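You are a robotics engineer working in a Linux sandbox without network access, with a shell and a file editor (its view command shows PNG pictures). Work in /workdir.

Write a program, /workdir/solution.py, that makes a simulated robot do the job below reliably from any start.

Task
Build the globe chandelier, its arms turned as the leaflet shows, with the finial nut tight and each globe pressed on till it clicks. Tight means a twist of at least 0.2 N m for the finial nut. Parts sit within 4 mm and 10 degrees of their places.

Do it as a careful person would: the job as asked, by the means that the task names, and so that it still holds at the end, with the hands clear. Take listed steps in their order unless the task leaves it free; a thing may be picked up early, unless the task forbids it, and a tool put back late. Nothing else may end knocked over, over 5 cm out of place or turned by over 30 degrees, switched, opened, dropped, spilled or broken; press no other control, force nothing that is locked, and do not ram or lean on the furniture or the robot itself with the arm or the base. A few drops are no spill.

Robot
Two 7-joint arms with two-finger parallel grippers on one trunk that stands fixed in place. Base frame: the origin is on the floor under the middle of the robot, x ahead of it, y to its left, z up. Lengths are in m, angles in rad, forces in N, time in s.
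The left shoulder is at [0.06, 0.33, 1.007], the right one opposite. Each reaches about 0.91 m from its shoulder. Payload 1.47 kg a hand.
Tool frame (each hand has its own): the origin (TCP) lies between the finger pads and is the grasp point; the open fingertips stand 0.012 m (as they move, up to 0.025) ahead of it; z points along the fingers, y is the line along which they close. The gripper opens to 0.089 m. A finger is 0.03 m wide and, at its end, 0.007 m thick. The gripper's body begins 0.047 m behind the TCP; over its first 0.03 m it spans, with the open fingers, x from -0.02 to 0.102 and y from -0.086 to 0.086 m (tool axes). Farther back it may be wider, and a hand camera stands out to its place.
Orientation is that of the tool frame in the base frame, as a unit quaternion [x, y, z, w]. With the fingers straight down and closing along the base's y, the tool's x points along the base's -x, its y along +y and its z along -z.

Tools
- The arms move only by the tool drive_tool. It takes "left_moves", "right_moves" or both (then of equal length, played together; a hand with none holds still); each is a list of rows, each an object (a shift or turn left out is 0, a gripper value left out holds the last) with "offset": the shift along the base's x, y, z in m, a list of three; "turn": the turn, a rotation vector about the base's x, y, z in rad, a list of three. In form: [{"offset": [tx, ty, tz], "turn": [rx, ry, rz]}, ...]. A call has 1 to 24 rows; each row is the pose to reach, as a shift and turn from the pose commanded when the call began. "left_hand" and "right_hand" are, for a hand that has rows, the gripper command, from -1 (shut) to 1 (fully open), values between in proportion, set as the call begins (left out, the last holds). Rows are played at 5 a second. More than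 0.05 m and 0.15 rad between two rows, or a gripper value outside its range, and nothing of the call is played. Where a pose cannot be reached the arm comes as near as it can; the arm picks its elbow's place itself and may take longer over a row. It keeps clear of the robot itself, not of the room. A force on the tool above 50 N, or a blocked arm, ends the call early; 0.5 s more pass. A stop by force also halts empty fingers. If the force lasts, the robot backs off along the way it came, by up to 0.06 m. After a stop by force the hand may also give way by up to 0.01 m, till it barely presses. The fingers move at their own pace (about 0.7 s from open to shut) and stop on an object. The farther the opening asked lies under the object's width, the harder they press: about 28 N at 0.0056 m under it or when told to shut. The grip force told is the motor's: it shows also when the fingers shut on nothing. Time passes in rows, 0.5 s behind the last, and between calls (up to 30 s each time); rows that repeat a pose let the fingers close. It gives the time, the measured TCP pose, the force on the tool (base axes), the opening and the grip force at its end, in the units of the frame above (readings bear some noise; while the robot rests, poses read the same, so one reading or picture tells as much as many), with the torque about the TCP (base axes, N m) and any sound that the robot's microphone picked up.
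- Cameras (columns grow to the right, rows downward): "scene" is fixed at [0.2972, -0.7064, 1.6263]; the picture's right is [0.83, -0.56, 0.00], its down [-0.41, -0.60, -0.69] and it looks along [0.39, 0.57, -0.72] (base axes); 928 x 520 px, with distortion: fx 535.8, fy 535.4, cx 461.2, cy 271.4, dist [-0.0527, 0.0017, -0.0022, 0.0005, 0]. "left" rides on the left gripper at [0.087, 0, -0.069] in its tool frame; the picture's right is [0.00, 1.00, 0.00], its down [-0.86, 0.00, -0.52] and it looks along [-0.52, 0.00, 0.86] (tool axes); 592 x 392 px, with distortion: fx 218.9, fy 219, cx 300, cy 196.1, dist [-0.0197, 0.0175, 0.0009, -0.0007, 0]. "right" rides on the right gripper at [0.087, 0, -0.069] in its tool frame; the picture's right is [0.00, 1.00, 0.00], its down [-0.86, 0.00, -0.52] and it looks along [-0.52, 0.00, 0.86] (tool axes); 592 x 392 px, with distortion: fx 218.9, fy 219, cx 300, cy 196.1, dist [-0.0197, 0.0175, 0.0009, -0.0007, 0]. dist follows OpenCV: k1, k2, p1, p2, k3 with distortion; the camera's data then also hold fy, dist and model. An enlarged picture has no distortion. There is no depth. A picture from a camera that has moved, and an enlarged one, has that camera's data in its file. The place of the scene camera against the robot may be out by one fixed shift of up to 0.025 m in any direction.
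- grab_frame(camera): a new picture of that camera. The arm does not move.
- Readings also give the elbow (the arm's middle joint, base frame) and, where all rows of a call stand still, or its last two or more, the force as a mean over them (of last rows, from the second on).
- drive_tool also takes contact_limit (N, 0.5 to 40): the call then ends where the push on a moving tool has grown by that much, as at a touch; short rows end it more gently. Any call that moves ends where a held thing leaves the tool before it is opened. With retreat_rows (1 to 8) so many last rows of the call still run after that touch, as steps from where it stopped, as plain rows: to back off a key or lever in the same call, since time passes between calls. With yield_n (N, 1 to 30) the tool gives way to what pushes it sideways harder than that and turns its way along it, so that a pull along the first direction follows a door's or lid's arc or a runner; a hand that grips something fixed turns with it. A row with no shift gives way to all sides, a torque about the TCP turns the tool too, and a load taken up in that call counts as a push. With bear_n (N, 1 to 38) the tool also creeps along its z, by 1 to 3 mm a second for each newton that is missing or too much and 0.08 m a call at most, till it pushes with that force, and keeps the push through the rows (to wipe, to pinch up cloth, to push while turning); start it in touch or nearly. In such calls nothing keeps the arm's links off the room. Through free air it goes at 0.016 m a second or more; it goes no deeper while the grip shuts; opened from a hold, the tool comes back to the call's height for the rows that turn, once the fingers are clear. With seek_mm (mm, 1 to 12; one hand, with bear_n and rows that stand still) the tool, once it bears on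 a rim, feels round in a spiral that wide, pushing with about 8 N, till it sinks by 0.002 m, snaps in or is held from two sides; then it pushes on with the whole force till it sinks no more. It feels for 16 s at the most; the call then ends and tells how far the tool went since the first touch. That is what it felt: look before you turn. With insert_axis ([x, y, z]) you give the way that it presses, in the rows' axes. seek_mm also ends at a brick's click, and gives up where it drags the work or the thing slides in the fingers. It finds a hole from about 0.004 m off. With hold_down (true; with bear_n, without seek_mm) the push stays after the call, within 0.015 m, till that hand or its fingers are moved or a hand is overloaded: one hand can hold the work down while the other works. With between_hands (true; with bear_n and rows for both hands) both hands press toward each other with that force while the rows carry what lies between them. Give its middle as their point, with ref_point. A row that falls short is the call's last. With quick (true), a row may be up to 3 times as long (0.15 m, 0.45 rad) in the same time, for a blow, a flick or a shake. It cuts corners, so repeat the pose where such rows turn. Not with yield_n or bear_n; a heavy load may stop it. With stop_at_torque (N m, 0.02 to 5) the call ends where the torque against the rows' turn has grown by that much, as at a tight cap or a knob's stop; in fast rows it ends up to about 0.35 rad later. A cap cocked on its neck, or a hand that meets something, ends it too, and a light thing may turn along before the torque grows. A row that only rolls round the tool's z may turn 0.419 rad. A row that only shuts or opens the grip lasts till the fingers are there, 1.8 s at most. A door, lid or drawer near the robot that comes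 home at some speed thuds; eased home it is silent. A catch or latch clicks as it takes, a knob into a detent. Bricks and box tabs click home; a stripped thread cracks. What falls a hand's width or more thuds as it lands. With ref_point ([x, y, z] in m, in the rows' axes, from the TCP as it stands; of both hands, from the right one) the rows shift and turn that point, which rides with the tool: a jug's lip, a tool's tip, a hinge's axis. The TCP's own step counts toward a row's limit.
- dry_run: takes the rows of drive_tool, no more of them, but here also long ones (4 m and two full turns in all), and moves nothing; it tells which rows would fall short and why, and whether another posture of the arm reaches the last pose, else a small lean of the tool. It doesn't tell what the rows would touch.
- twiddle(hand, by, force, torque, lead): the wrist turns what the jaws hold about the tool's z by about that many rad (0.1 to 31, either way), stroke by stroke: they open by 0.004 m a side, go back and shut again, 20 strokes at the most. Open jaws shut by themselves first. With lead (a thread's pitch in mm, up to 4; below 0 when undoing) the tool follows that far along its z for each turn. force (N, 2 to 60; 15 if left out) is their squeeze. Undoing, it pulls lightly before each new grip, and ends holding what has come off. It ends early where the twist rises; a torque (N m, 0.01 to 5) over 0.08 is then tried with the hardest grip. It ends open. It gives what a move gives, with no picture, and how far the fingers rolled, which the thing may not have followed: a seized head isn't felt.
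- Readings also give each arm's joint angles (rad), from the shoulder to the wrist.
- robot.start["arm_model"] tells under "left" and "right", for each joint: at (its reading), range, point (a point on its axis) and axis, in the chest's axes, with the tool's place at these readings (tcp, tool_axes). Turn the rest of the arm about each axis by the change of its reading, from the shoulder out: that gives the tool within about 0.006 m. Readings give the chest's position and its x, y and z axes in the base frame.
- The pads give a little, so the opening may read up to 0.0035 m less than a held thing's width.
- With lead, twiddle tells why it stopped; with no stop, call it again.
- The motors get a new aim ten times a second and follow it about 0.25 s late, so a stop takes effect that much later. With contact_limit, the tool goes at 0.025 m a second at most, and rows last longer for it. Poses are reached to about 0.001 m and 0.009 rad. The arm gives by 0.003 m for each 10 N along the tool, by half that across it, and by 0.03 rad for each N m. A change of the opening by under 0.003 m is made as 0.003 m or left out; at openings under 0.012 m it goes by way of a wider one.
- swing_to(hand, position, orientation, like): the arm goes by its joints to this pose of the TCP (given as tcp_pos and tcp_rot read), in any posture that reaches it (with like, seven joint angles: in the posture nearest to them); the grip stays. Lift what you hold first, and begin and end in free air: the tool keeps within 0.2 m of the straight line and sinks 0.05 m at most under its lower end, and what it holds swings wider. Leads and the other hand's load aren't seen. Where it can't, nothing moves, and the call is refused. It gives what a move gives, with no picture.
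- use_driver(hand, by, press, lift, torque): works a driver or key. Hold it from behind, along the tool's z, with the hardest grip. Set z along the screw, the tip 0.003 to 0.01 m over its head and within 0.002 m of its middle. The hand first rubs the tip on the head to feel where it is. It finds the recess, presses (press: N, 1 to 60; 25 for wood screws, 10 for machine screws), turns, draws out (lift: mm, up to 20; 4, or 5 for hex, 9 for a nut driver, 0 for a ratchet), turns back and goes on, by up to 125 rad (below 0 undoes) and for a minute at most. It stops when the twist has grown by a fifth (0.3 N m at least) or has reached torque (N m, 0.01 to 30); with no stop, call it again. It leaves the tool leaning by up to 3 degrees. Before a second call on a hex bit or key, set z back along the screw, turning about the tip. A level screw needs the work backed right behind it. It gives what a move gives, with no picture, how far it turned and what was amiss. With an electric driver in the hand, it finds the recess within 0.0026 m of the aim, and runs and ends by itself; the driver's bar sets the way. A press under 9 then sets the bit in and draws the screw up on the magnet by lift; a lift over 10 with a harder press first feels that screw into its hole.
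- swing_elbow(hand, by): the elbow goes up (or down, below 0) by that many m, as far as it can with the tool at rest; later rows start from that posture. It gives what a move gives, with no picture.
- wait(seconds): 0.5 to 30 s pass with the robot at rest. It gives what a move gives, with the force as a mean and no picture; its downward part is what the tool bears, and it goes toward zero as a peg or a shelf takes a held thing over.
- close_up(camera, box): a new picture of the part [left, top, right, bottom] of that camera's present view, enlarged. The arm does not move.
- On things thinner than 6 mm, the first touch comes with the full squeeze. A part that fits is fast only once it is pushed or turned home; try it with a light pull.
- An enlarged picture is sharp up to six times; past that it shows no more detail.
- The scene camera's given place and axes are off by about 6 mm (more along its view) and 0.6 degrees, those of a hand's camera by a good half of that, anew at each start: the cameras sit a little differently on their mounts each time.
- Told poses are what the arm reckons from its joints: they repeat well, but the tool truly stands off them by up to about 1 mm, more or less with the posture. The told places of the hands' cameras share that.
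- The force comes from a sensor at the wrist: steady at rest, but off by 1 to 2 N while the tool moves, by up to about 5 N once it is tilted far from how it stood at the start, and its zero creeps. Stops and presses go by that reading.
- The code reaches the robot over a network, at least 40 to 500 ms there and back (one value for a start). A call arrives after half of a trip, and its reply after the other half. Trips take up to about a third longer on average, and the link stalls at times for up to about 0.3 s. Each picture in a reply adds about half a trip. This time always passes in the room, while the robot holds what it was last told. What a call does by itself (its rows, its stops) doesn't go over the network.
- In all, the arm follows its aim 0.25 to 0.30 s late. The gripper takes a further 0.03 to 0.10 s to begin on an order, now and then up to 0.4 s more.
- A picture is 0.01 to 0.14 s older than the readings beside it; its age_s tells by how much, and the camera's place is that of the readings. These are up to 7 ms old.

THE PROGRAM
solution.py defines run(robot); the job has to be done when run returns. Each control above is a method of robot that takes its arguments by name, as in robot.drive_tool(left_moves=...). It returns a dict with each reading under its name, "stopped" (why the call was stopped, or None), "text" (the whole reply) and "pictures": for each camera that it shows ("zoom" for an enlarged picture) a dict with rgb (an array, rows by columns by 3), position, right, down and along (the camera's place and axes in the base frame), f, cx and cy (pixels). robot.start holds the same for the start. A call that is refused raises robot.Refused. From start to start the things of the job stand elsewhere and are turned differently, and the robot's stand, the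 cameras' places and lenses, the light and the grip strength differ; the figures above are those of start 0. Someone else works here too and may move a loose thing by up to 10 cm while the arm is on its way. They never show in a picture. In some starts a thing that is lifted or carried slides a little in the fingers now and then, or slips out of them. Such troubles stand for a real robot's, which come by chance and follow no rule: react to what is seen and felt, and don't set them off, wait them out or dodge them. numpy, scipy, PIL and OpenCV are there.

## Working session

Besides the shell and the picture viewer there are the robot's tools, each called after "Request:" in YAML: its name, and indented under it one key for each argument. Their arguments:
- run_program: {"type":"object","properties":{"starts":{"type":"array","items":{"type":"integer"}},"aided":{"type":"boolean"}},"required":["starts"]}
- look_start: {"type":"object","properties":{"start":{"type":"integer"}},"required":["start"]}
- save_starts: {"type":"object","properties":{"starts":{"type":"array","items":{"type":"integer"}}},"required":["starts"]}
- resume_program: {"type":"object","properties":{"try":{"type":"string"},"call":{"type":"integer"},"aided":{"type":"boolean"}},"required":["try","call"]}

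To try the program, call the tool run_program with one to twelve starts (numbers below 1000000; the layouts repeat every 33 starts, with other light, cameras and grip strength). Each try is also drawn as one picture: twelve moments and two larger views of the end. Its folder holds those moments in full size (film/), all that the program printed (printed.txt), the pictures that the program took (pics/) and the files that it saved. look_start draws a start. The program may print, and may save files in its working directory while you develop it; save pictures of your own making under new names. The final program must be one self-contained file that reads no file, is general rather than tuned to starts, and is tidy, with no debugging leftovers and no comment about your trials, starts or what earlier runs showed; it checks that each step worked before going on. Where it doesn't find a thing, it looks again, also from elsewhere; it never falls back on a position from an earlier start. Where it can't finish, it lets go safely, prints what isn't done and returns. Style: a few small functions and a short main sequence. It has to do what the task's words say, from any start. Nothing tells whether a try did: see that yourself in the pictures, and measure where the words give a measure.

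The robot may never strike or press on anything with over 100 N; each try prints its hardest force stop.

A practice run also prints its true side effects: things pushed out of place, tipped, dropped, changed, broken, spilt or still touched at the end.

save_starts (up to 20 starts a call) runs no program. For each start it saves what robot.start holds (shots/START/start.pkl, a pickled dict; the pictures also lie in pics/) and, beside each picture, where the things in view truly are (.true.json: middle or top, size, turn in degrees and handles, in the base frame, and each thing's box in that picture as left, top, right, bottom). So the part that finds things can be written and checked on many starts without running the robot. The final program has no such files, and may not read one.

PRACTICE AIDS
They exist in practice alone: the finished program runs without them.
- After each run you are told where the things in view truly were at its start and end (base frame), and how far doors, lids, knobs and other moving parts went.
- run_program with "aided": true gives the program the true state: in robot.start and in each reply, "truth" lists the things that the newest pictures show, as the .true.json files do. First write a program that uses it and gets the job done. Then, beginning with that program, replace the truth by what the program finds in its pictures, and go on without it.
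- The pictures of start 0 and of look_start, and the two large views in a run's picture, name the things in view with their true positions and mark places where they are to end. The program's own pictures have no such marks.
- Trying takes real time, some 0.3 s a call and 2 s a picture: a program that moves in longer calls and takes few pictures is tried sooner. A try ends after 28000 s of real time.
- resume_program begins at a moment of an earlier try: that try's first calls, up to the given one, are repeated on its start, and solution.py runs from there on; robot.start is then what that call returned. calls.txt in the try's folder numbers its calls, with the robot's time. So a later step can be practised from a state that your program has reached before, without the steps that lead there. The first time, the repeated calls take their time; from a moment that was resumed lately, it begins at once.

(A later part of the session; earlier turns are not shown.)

View /tmp/o.png

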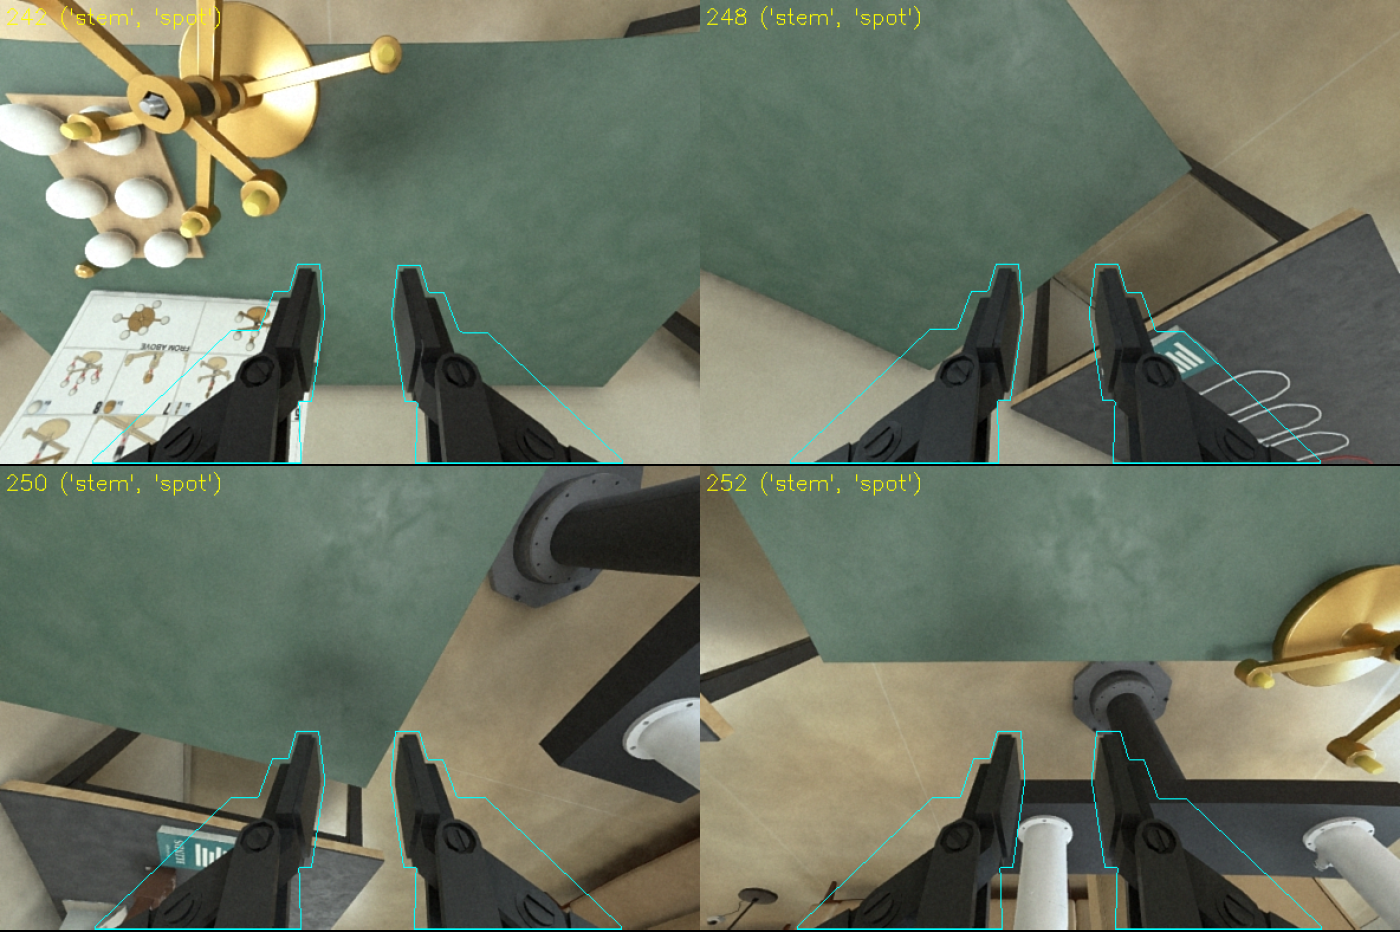

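```bash
cd /workdir && wc -l src/*.py && cat src/a_parts.py src/b_vision.py
```

```text
  137 src/a_parts.py
  211 src/b_vision.py
  174 src/c_hand.py
  421 src/d_steps.py
  943 total
"""Build the globe chandelier as its leaflet shows.

Order: stem, long arm, sleeve, medium arm (+60 degrees seen from above), sleeve,
short arm (+120 degrees), finial nut, six globes.  Parts are found by colour in the
hand cameras and measured by fitting their outlines to the edges in enlarged pictures.
Poses are 4 x 4 matrices in the base frame; a part's origin is the middle of its foot.
"""
import itertools
from contextlib import suppress
from dataclasses import dataclass, replace

import cv2
import numpy as np
from numpy.linalg import inv, norm
from scipy.spatial import KDTree
from scipy.spatial.transform import Rotation

TABLE = 0.74                        # height of the table top
UP = np.array([0.0, 0.0, 1.0])
DEG = np.pi / 180


class Trouble(Exception):
    """A step did not work out."""


# ---------------------------------------------------------------- poses

def heading(angle):
    return np.array([np.cos(angle), np.sin(angle), 0.0])


def bearing(vector):
    return np.arctan2(vector[1], vector[0])


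def wrap(angle, period=2 * np.pi):
    return (angle + period / 2) % period - period / 2


def turn(vector):
    return cv2.Rodrigues(np.array(vector, float))[0]


def pose(position=(0, 0, 0), rotation=(0, 0, 0)):
    place = np.eye(4)
    place[:3, :3], place[:3, 3] = turn(rotation), position
    return place


def moved(points, place):
    return np.asarray(points) @ place[:3, :3].T + place[:3, 3]


def raised(place, height):
    return pose(height * UP) @ place


# ---------------------------------------------------------------- the parts
# A shape is a list of convex pieces, each a set of points in m.

def lathe(profile, x=0.0, sides=48, phase=0.0):
    """A turned piece; the profile lists (radius, height) in mm."""
    angles = phase + np.arange(sides) * 2 * np.pi / sides
    return np.array([(r * heading(a) + z * UP) / 1000 + (x, 0, 0) for r, z in profile for a in angles])


def hexagon(profile):
    """Like lathe, for (width across flats, height); two flats face along x."""
    return lathe([(w / np.sqrt(3), z) for w, z in profile], sides=6, phase=30 * DEG)


def block(*coordinates):
    return np.array(list(itertools.product(*coordinates)), float)


def socket_shape(x=0.0):
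    return [lathe([(14, 0), (14, 23.4)], x), lathe([(14, 23.4), (13.4, 24)], x),
            lathe([(7, 24), (7, 38), (5, 41)], x), lathe([(5, 41)], x)]


def hub_shape():
    return [lathe([(16, 0), (16, 20)]), lathe([(16, 20)]), hexagon([(14.4, 20)])]


def stem_shape(covered=60):
    """The stem, its hexagonal shaft showing from that height (mm) up."""
    shaft = hexagon([(14, min(covered, 174)), (14, 175)]).reshape(2, 6, 3)
    flats = [shaft[:, [k, k - 1]].reshape(4, 3) for k in range(6)]
    tip = [hexagon([(14, 175), (10.1, 179)]), lathe([(3.9, 179), (3.9, 188.3), (3, 190)]), lathe([(3, 190)])]
    foot = [lathe([(78, 0), (78, 18), (76.6, 19.8)], sides=120),
            lathe([(16.2, 27), (11.8, 33), (11.8, 60)]), lathe([(11.8, 60)])]
    return foot + (flats + tip if covered < 190 else [])


@dataclass(eq=False)
class Part:
    name: str
    colour: str
    shape: list
    marks: list             # (x, z, radius) of the details that are looked at enlarged
    radius: float           # of the body, or of an arm's bar
    height: float
    grip: tuple = (0, 0)    # x and z of the TCP when the part is held
    opening: float = 0.05   # of the fingers as they come down on it
    entry: float = 0.028    # how far it must sink from 5 mm above its peg to be on it
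    reach: float = 0.0      # from an arm's hub to its sockets
    play: tuple = (0, 0)    # how far its height and yaw may lie off a first guess


def brass_arm(name, reach, grip):
    bar = [block(np.linspace(-reach, reach, 15), (-0.006, 0.006), zs) for zs in ((0.0007, 0.0113), (0.0113,))]
    return Part(name, "brass", bar + hub_shape() + socket_shape(-reach) + socket_shape(reach),
                [(0, 0.012, 0.024), (-reach, 0.02, 0.028)], 0.006, 0.02, (-grip, 0.0275), 0.036,
                reach=reach, play=(0, 4 * DEG))


STEM = Part("stem", "brass", stem_shape(), [(0, 0.178, 0.02), (0, 0.02, 0.085)], 0.078, 0.03, play=(0, 30 * DEG))
LONG = brass_arm("long arm", 0.15, 0.08)
MEDIUM = brass_arm("medium arm", 0.115, 0.06)
SHORT = brass_arm("short arm", 0.08, 0.042)
SLEEVE = Part("sleeve", "black", [lathe([(12, 0), (12, 30)]), lathe([(12, 30)]), lathe([(8.4, 30)])],
              [(0, 0.015, 0.026)], 0.012, 0.03, (0, 0.035))
NUT = Part("finial nut", "brass", [lathe([(13.4, 0), (13.4, 17)]), lathe([(13.4, 17), (8.9, 23.1), (0, 26)])],
           [(0, 0.013, 0.025)], 0.0134, 0.026, (0, 0.029), entry=0.0)
GLOBE = Part("globe", "white", [lathe([(27.05 * np.cos(a), 24.2 + 27.05 * np.sin(a))
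                                      for a in np.arange(-66, 91, 6) * DEG], sides=60)],
             [(0, 0.024, 0.037)], 0.0265, 0.051, (0, 0.03), 0.066, entry=0.008, play=(0.012, 0))
SOCKET = Part("socket", "brass", socket_shape(), [(0, 0.02, 0.033)], 0.014, 0.024)

# The leaflet's steps: each part with its seat in the stem's frame.  A globe's x points at the stem.
STACK = [(part, pose(height * UP, (180 + angle) * DEG * UP)) for part, height, angle in (
    (LONG, 0.06, 0), (SLEEVE, 0.08, 0), (MEDIUM, 0.11, 60), (SLEEVE, 0.13, 0), (SHORT, 0.16, 120), (NUT, 0.18, 0))]
GLOBES = [(GLOBE, seat @ pose(rotation=side * UP) @ pose((-arm.reach, 0, SOCKET.height)))
          for arm, seat in STACK if arm.reach for side in (0, np.pi)]


# ---------------------------------------------------------------- pictures

def finger_shape(gap):
    """Rough outline of what the gripper hides from its own camera, in the tool frame."""
    tip, half = 0.025 - 0.013 * (gap / 0.089) ** 3, gap / 2
    pieces = [block((-0.02, 0.022), (-0.06, 0.06), (-0.06, -0.046))]
    for side in (-1, 1):
        pad = block((-0.015, 0.015), (half, half + 0.008), (tip, tip - 0.04))
        back = block((-0.015, 0.015), (half + 0.004, half + 0.014), (tip - 0.017, tip - 0.04))
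        link = np.vstack([block((-0.017, 0.017), (half + 0.006, half + 0.022), (tip - 0.036,)),
                          block((-0.017, 0.017), (0.014, 0.05 + half * 0.6), (-0.055,))])
        pieces += [piece * (1, side, 1) for piece in (pad, back, link)]
    return pieces


def fill(mask, pixels):
    corners = np.clip(pixels, -1e5, 1e5).round().astype(np.int32)
    cv2.fillConvexPoly(mask, cv2.convexHull(corners), 1)


class View:
    """One picture.  `fix` puts the camera's told place right: a shift and a turn in its own axes."""

    def __init__(self, picture, fix, blind=()):
        self.picture, self.rgb, self.fix, self.tensors = picture, picture["rgb"], fix, {}
        self.axes = np.array([picture[k] for k in ("right", "down", "along")], float)
        self.hidden = np.zeros(self.rgb.shape[:2], np.uint8)
        for piece in blind:
            fill(self.hidden, self.pixels(piece))
        self.hidden = cv2.dilate(self.hidden, np.ones((5, 5), np.uint8))

    def pixels(self, points, refix=np.zeros(6)):
        pic, fix = self.picture, self.fix + refix
        p = ((points - pic["position"]) @ self.axes.T - fix[:3]) @ turn(fix[3:])
        depth = np.maximum(p[..., 2], 0.005)
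        x, y = p[..., 0] / depth, p[..., 1] / depth
        k1, k2, p1, p2, _ = pic.get("dist", np.zeros(5))
        r2 = np.minimum(x * x + y * y, 4.0)
        k = 1 + k1 * r2 + k2 * r2 * r2
        x, y = (x * k + 2 * p1 * x * y + p2 * (r2 + 2 * x * x),
                y * k + 2 * p2 * x * y + p1 * (r2 + 2 * y * y))
        return np.stack([x * pic["f"] + pic["cx"], y * pic.get("fy", pic["f"]) + pic["cy"]], -1)

    def edge_strength(self, pixels, normals, blur):
        """How strong an edge lies across each normal at these pixels, from 0 to 1."""
        if blur not in self.tensors:
            soft = cv2.GaussianBlur(np.sqrt(self.rgb.astype(np.float32) + 8), (0, 0), blur)
            gy, gx = np.gradient(soft * np.hypot(blur, 1), axis=(0, 1))
            self.tensors[blur] = np.dstack([(a * b).sum(2) for a, b in ((gx, gx), (gx, gy), (gy, gy))])
        tensor = cv2.remap(self.tensors[blur], pixels.astype(np.float32), None, cv2.INTER_LINEAR)
        (xx, xy, yy), (nx, ny) = tensor.transpose(2, 0, 1), normals.T
        across = np.maximum(xx * nx * nx + 2 * xy * nx * ny + yy * ny * ny, 0)
        strength = np.maximum(np.sqrt(across) - np.sqrt(np.maximum(xx + yy - across, 0)), 0)
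        return strength / (strength + 0.25)


# ---------------------------------------------------------------- fitting outlines to edges
# A fit varies x: the part's shift and turn in its own axes, then a change of the camera's fix.

MATCH = 0.45        # share of an outline that must lie on edges for the part to count as seen


def outline(view, shape, place, refix):
    """Points (part frame) on the visible outlines of a shape, and their normals in the picture."""
    eye = moved(view.picture["position"], inv(place))
    hidden, points, normals = view.hidden.copy(), [], []
    height, width = hidden.shape
    for piece in sorted(shape[::-1], key=lambda p: (-round(p[:, 2].max(), 5), round(norm(p.mean(0) - eye), 5))):
        pixels = view.pixels(moved(piece, place), refix)
        ring = cv2.convexHull(pixels.astype(np.float32), returnPoints=False)[:, 0]
        ring = np.append(ring, ring[0])
        steps = np.diff(pixels[ring], axis=0)
        run = np.append(0, np.cumsum(norm(steps, axis=1) + 1e-9))
        at = np.linspace(0, run[-1], int(np.clip(run[-1] / 5, 8, 800)) + 2)[1:-1]
        side = np.searchsorted(run, at) - 1
        spots = np.stack([np.interp(at, run, piece[ring, k]) for k in range(3)], 1)
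        u, v = view.pixels(moved(spots, place), refix).round().astype(int).T
        seen = (u > 3) & (v > 3) & (u < width - 4) & (v < height - 4)
        seen[seen] = hidden[v[seen], u[seen]] == 0
        points.append(spots[seen])
        normals.append((steps[side] @ [[0, -1], [1, 0]] / np.diff(run)[side, None])[seen])
        fill(hidden, pixels[ring])
    return np.vstack(points), np.vstack(normals)


def traced(view, shape, place, x):
    """The outline's pixels for x, their normals, and their slopes by x."""
    points, normals = outline(view, shape, place @ pose(x[:3], x[3:6]), x[6:])
    here, *near = [view.pixels(moved(points, place @ pose(y[:3], y[3:6])), y[6:])
                   for y in x + np.vstack([np.zeros(12), np.eye(12) * 1e-5])]
    return here, normals, (np.stack(near, -1) - here[..., None]) / 1e-5


def search(views, shape, place, span):
    """The x that matches best on a grid reaching `span` each way (three ways at the most)."""
    x, span = np.zeros(12), np.pad(np.array(span, float), (0, 12 - len(span)))
    for span in (span, span / 4):
        grid = block(*[np.linspace(-s, s, 17 if s else 1) for s in span])
        score = np.zeros(len(grid))
        for view in views:
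            here, normals, slopes = (a[::2] for a in traced(view, shape, place, x))
            if len(here):
                blur = np.clip(round(norm(slopes * span / 8, axis=1).mean(0).max() * 0.6), 1, 6)
                shifted = here + (slopes @ grid.T).transpose(2, 0, 1)
                score += view.edge_strength(shifted, normals, float(blur)).sum(1)
        x = x + grid[score.argmax()]
    return x


def refine(views, shape, place, x, spread, widths=(5, 3, 2, 1.5, 1.5)):
    """Pull the outline onto the nearest edges; `spread` is how far x is expected to lie from 0.

    Returns x and, for each view, the share of the outline that lies on an edge.
    """
    offsets = np.arange(-4, 4.01, 0.1)[:, None]
    prior = np.diag((np.pad(np.array(spread, float), (0, 12 - len(spread))) + 1e-6) ** -2)
    for width in widths:
        rows, misses, weights = [], [], []
        for view in views:
            here, normals, slopes = traced(view, shape, place, x)
            if len(here) > 30:
                strength = view.edge_strength(here + width * offsets[..., None] * normals, normals, 1.2)
                peak = (strength > np.roll(strength, 1, 0)) & (strength >= np.roll(strength, -1, 0))
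                best = (strength * peak * np.exp(-0.5 * (offsets / 1.5) ** 2)).argmax(0)
                rows.append(np.einsum("ni,nik->nk", normals, slopes))
                misses.append(width * offsets[best, 0])
                weights.append(strength[best, np.arange(len(best))])
        if not rows:
            return x, [0.0]
        ends = np.cumsum([len(row) for row in rows[:-1]], dtype=int)
        rows, misses, weights = np.vstack(rows), np.concatenate(misses), np.concatenate(weights)
        step = np.zeros(12)
        for _ in range(6):
            w = 0.15 * (weights / (1 + ((misses - rows @ step) / (0.7 * width)) ** 2)) ** 2
            step = np.linalg.solve(rows.T @ (rows * w[:, None]) + prior, rows.T @ (w * misses) - prior @ x)
        x = x + step
    on_edge = (np.abs(misses - rows @ step) < 4) & (weights > 0.4)
    return x, [share.mean() for share in np.split(on_edge, ends)]


def fit(views, shape, place, span, spread):
    """The pose near `place` at which the shape matches the pictures, and how well (0 to 1)."""
    x, matches = refine(views, shape, place, search(views, shape, place, span), spread)
    return place @ pose(x[:3], x[3:6]), min(matches)


# ---------------------------------------------------------------- spotting parts by colour

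CELL = 0.002
PLAN = block(np.arange(0.40, 1.0, CELL), np.arange(-0.7, 0.7, CELL), (TABLE,)).reshape(-1, 700, 3)


def on_plan(view, image, height):
    """An image of the view's size, as it falls on the cells of PLAN at this height over the table."""
    return cv2.remap(image, view.pixels(PLAN + height * UP).astype(np.float32), None, cv2.INTER_LINEAR)


def colour_plan(view, part):
    """Two maps over PLAN: where the part's colour shows, and the bare ground that it may stand on."""
    seen = on_plan(view, 1 - view.hidden, part.height / 2) > 0
    rgb = on_plan(view, cv2.GaussianBlur(view.rgb, (0, 0), 0.7), part.height / 2) + 4.0
    ratio = np.log(rgb / np.median(rgb[seen & (np.abs(PLAN[..., 0] - 0.66) < 0.15)], axis=0))
    warmth, light = ratio[..., 0] - ratio[..., 2], ratio.mean(-1)
    coloured = {"brass": warmth > 0.5, "black": (light < -0.6) & (warmth < 0.35),
                "white": (light > 0.45) & (warmth < 0.3)}[part.colour]
    table = (np.abs(ratio[..., 0] - ratio[..., 1]) < 0.13) & (np.abs(light) < 0.6)
    ground = (table | (part is GLOBE)) & ~coloured
    return (coloured & seen).astype(np.float32), (ground & seen).astype(np.float32)


def footprint(part, yaw):
    """Two masks about a part's middle: the cells that it covers, and a band round it."""
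    half = round((part.reach + part.radius + 0.05) / CELL)
    cells = np.dstack(np.mgrid[-half:half + 1, -half:half + 1]) * CELL @ turn(yaw * UP)[:2, :2]
    x, y = np.abs(cells).transpose(2, 0, 1)
    distance = np.hypot(np.maximum(x - part.reach, 0), y) - part.radius
    if not part.reach:
        return distance < 0, np.abs(distance - 0.02) < 0.008
    knobs = np.minimum(np.hypot(x, y), np.hypot(x - part.reach, y)) - 0.014
    return np.minimum(distance, knobs) < 0, (np.abs(distance - 0.028) < 0.008) & (x > part.reach)


def spot(view, part):
    """Poses at which the colours in a picture suggest the part, the likeliest first."""
    coloured, ground = colour_plan(view, part)
    yaws = np.arange(-90, 90, 3) * DEG if part.reach else [0.0]
    scores = []
    for yaw in yaws:
        body, band = (mask.astype(np.float32) / mask.sum() for mask in footprint(part, yaw))
        scores.append(cv2.filter2D(coloured, -1, body) * cv2.filter2D(ground, -1, band))
    turned, score = np.argmax(scores, 0), cv2.GaussianBlur(np.max(scores, 0), (0, 0), 1 if part.reach else 3)
    peaks = np.argwhere((score >= cv2.dilate(score, np.ones((21, 21)))) & (score > max(0.2, score.max() / 2)))
    peaks = sorted(map(tuple, peaks), key=lambda cell: -score[cell])[:6]
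    return [pose(PLAN[cell], yaws[turned[cell]] * UP) for cell in peaks]


def room_plan(view, part, place):
    """Map over PLAN of the distance to the nearest thing other than the part itself."""
    own = np.zeros_like(view.hidden)
    for piece in part.shape:
        fill(own, view.pixels(moved(piece, place)))
    own = cv2.dilate(on_plan(view, own, part.height / 2), np.ones((7, 7)))
    free = cv2.medianBlur(own | (colour_plan(view, part)[1] > 0), 5)
    return cv2.distanceTransform(free, cv2.DIST_L2, 5) * CELL


def room_at(room, points):
    cells = np.clip(((points - PLAN[0, 0]) / CELL)[..., :2].round().astype(int), 0, np.array(room.shape) - 1)
    return room[cells[..., 0], cells[..., 1]]
```

```bash
cd /workdir && cat src/c_hand.py
```

```text
# ---------------------------------------------------------------- the hands

CAMERA = pose((0.087, 0, -0.069), (0, -31 * DEG, 0)) @ pose(rotation=90 * DEG * UP)     # in the tool frame
TRAVEL = 1.015                                  # height at which a hand and its load clear the chandelier
POSTURE = [-0.3, 0.3, 0.3, 1.9, 0.0, 1.4]       # joint angles from which an arm reaches all of the table


def tool_pose(position, yaw, lean=0.0):
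    """Fingers down with the camera behind them, as seen along `yaw`; a lean points them ahead."""
    return pose(position, yaw * UP) @ pose(rotation=(0, np.pi - lean, 0))


def attitude(tool):
    """A tool's lean from upright (as a rotation vector) and its yaw."""
    lean = np.cross(-UP, tool[:3, 2])
    lean *= np.arctan2(norm(lean), -tool[2, 2]) / (norm(lean) + 1e-12)
    return lean, bearing(-turn(-lean) @ tool[:3, 0])


def backed(tool, distance):
    return tool @ pose((0, 0, -distance))


def clearance(tool, points):
    """How far the gripper's body and the wrist stay from the points as they come down to a pose."""
    x, y, z = moved(points, inv(tool)).T
    return min(np.max([low - x, x - 0.105, np.abs(y) - 0.086, z - end], axis=0).min()
               for low, end in ((-0.02, -0.047), (-0.075, -0.105)))


class Hand:
    def __init__(self, robot, side):
        self.robot, self.side, self.sign = robot, side, 1 if side == "left" else -1
        self.shoulder = np.array([0.06, 0.33 * self.sign, 1.007])
        self.lens = robot.start["pictures"][side]
        self.fix = np.zeros(6)
        self.load, self.hold = None, None       # the part in the fingers and its pose in the tool frame
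        self.source = None                      # the tool pose at which that part was taken
        self.clicked = False                    # whether a click was heard since this was last cleared
        self.note(robot.start)

    def note(self, reply):
        position, rotation, self.force, self.gap, self.joints = (
            np.array(reply[f"{self.side}_{key}"])
            for key in ("tcp_pos", "tcp_rot", "contact_force", "finger_gap", "joint angles"))
        self.place = self.aim = pose(position, Rotation.from_quat(rotation).as_rotvec())
        self.clicked |= "snap" in reply["text"]
        return reply["stopped"]

    def order(self, control, **arguments):
        """Call one of the robot's controls.  Returns why it stopped early, if it did."""
        try:
            return self.note(getattr(self.robot, control)(**arguments))
        except self.robot.Refused as refusal:
            raise Trouble(f"the {self.side} hand's order was refused: {refusal}") from None

    def drive(self, rows, **options):
        return self.order("drive_tool", **{f"{self.side}_moves": rows}, **options)

    def grip(self, opening):
        self.drive([{"offset": [0, 0, 0]}], **{f"{self.side}_hand": min(opening / 0.089, 1) * 2 - 1})

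    def release(self, opening=0.089):
        self.grip(opening)
        self.load = None

    def holds(self):
        return self.load is not None and abs(self.gap - 2 * self.load.radius) < 0.004

    def nudge(self, height):
        """Raise the commanded pose by this much; against a firm thing that changes the push."""
        count = int(abs(height) / 0.01) + 1
        return self.drive([{"offset": [0, 0, height * (k + 1) / count]} for k in range(count)])

    def move(self, goal, step=0.035, spin=None, **options):
        """Go straight to a tool pose, turning the short way or by `spin`.  Returns why it stopped early."""
        start, (lean, yaw), (end_lean, end_yaw) = self.aim[:3, 3], attitude(self.aim), attitude(goal)
        spin = wrap(end_yaw - yaw) if spin is None else spin
        way = goal[:3, 3] - start
        count = int(max(norm(way) / step, (abs(spin) + norm(end_lean - lean)) / 0.14)) + 1
        path = [(start + s * way, turn(lean + s * (end_lean - lean)) @ tool_pose(UP, yaw + s * spin)[:3, :3])
                for s in np.linspace(0, 1, count + 1)]
        for k in range(0, count, 22):
            origin, axes = path[k]
            rows = [{"offset": list(point - origin), "turn": list(Rotation.from_matrix(turned @ axes.T).as_rotvec())}
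                    for point, turned in path[k + 1:k + 23]]
            stopped = self.drive(rows, **options)
            if stopped:
                return stopped
        if self.is_at(goal):        # rows count from the commanded pose, round which the readings scatter
            self.aim = 0.7 * goal + 0.3 * self.place
        return None

    def is_at(self, goal):
        return norm(self.place[:3, 3] - goal[:3, 3]) < 0.004 and norm(self.place[:3, :3] - goal[:3, :3]) < 0.05

    def go(self, goal, **options):
        stopped = self.move(goal, **options)
        if stopped:
            raise Trouble(f"the {self.side} hand {stopped}")

    def distance(self, point):
        """Level distance from the shoulder."""
        return norm((point - self.shoulder)[..., :2], axis=-1)

    def twist(self, tool):
        """Roughly the wrist joint's angle at this pose, from its end stop."""
        return self.sign * (attitude(tool)[1] - bearing(tool[:3, 3] - self.shoulder))

    def aloft(self, tool, height=TRAVEL):
        """The pose above this one at travelling height, drawn in as far as the arm's reach needs."""
        high = raised(tool, max(height - tool[2, 3], 0))
        wrist = backed(high, 0.247)[:3, 3]
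        excess = self.distance(wrist) - 0.076 - np.sqrt(0.635 ** 2 - (wrist - self.shoulder)[2] ** 2)
        return pose(-max(excess, 0) * heading(bearing(wrist - self.shoulder))) @ high

    def travel(self, goal, height=TRAVEL):
        """Go up, across and down to a pose, turning the way that keeps the wrist off its stop."""
        if self.place[2, 3] < height - 0.005:
            self.go(self.aloft(self.place, height))
        over, joint = self.aloft(goal, height), self.joints[6] + np.pi
        now = joint + wrap(self.twist(self.place) - joint)
        then = (self.twist(goal) + 10 * DEG) % (2 * np.pi) - 10 * DEG
        short = wrap(attitude(goal)[1] - attitude(self.place)[1])
        if not self.is_at(over):
            self.go(over, spin=short + 2 * np.pi * round((self.sign * (then - now) - short) / (2 * np.pi)))
        if not self.is_at(over):
            self.swing(over)
        if not self.is_at(goal):
            self.go(goal)

    def swing(self, goal):
        self.order("swing_to", hand=self.side, position=list(goal[:3, 3]),
                   orientation=list(Rotation.from_matrix(goal[:3, :3]).as_quat()),
                   like=POSTURE + [wrap(self.twist(goal) - np.pi)])

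    def park(self):
        """Get out of the other hand's way and set the elbow right, which drifts as the arm works."""
        rest = tool_pose((0.46, 0.36 * self.sign, 1.03), 45 * DEG * self.sign)
        self.travel(rest)
        if abs(self.joints[0]) > 0.3:
            self.swing(rest)

    def view(self, picture, blind):
        fingers = [moved(piece, self.place) for piece in finger_shape(self.gap)]
        return View(picture, self.fix, fingers + blind)

    def overview(self, blind):
        return self.view(self.robot.grab_frame(camera=self.side)["pictures"][self.side], blind)

    def close_ups(self, part, place, margin):
        """Enlarged pictures of a part's marks, as far as they lie in the camera's field."""
        lens, views, held = self.lens, [], []
        if self.load not in (None, part):
            held = [moved(piece, self.place @ self.hold) for piece in self.load.shape]
        for x, z, radius in part.marks:
            point = moved((x, 0, z), inv(self.place @ CAMERA) @ place)
            depth = max(point[2], 0.01)
            middle = point[:2] / depth * lens["f"] + (lens["cx"], lens["cy"])
            half = (radius + margin) * norm(point) / depth ** 2 * lens["f"] * np.array([1.4, 1])
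            box = np.clip([middle - half, middle + half], 0, lens["rgb"].shape[1::-1]).astype(int)
            if point[2] > 0.03 and np.all(box[1] - box[0] > 0.8 * half):
                reply = self.robot.close_up(camera=self.side, box=box.ravel().tolist())
                views.append(self.view(reply["pictures"]["zoom"], held))
        return views

    def measure(self, part, place, span, spread):
        """The part's pose near `place`; see `search` and `refine` for the span and the spread."""
        place, match = fit(self.close_ups(part, place, max(span[:3])), part.shape, place, span, spread)
        if match < MATCH:
            raise Trouble(f"the {part.name} is not where it should be")
        return place
```

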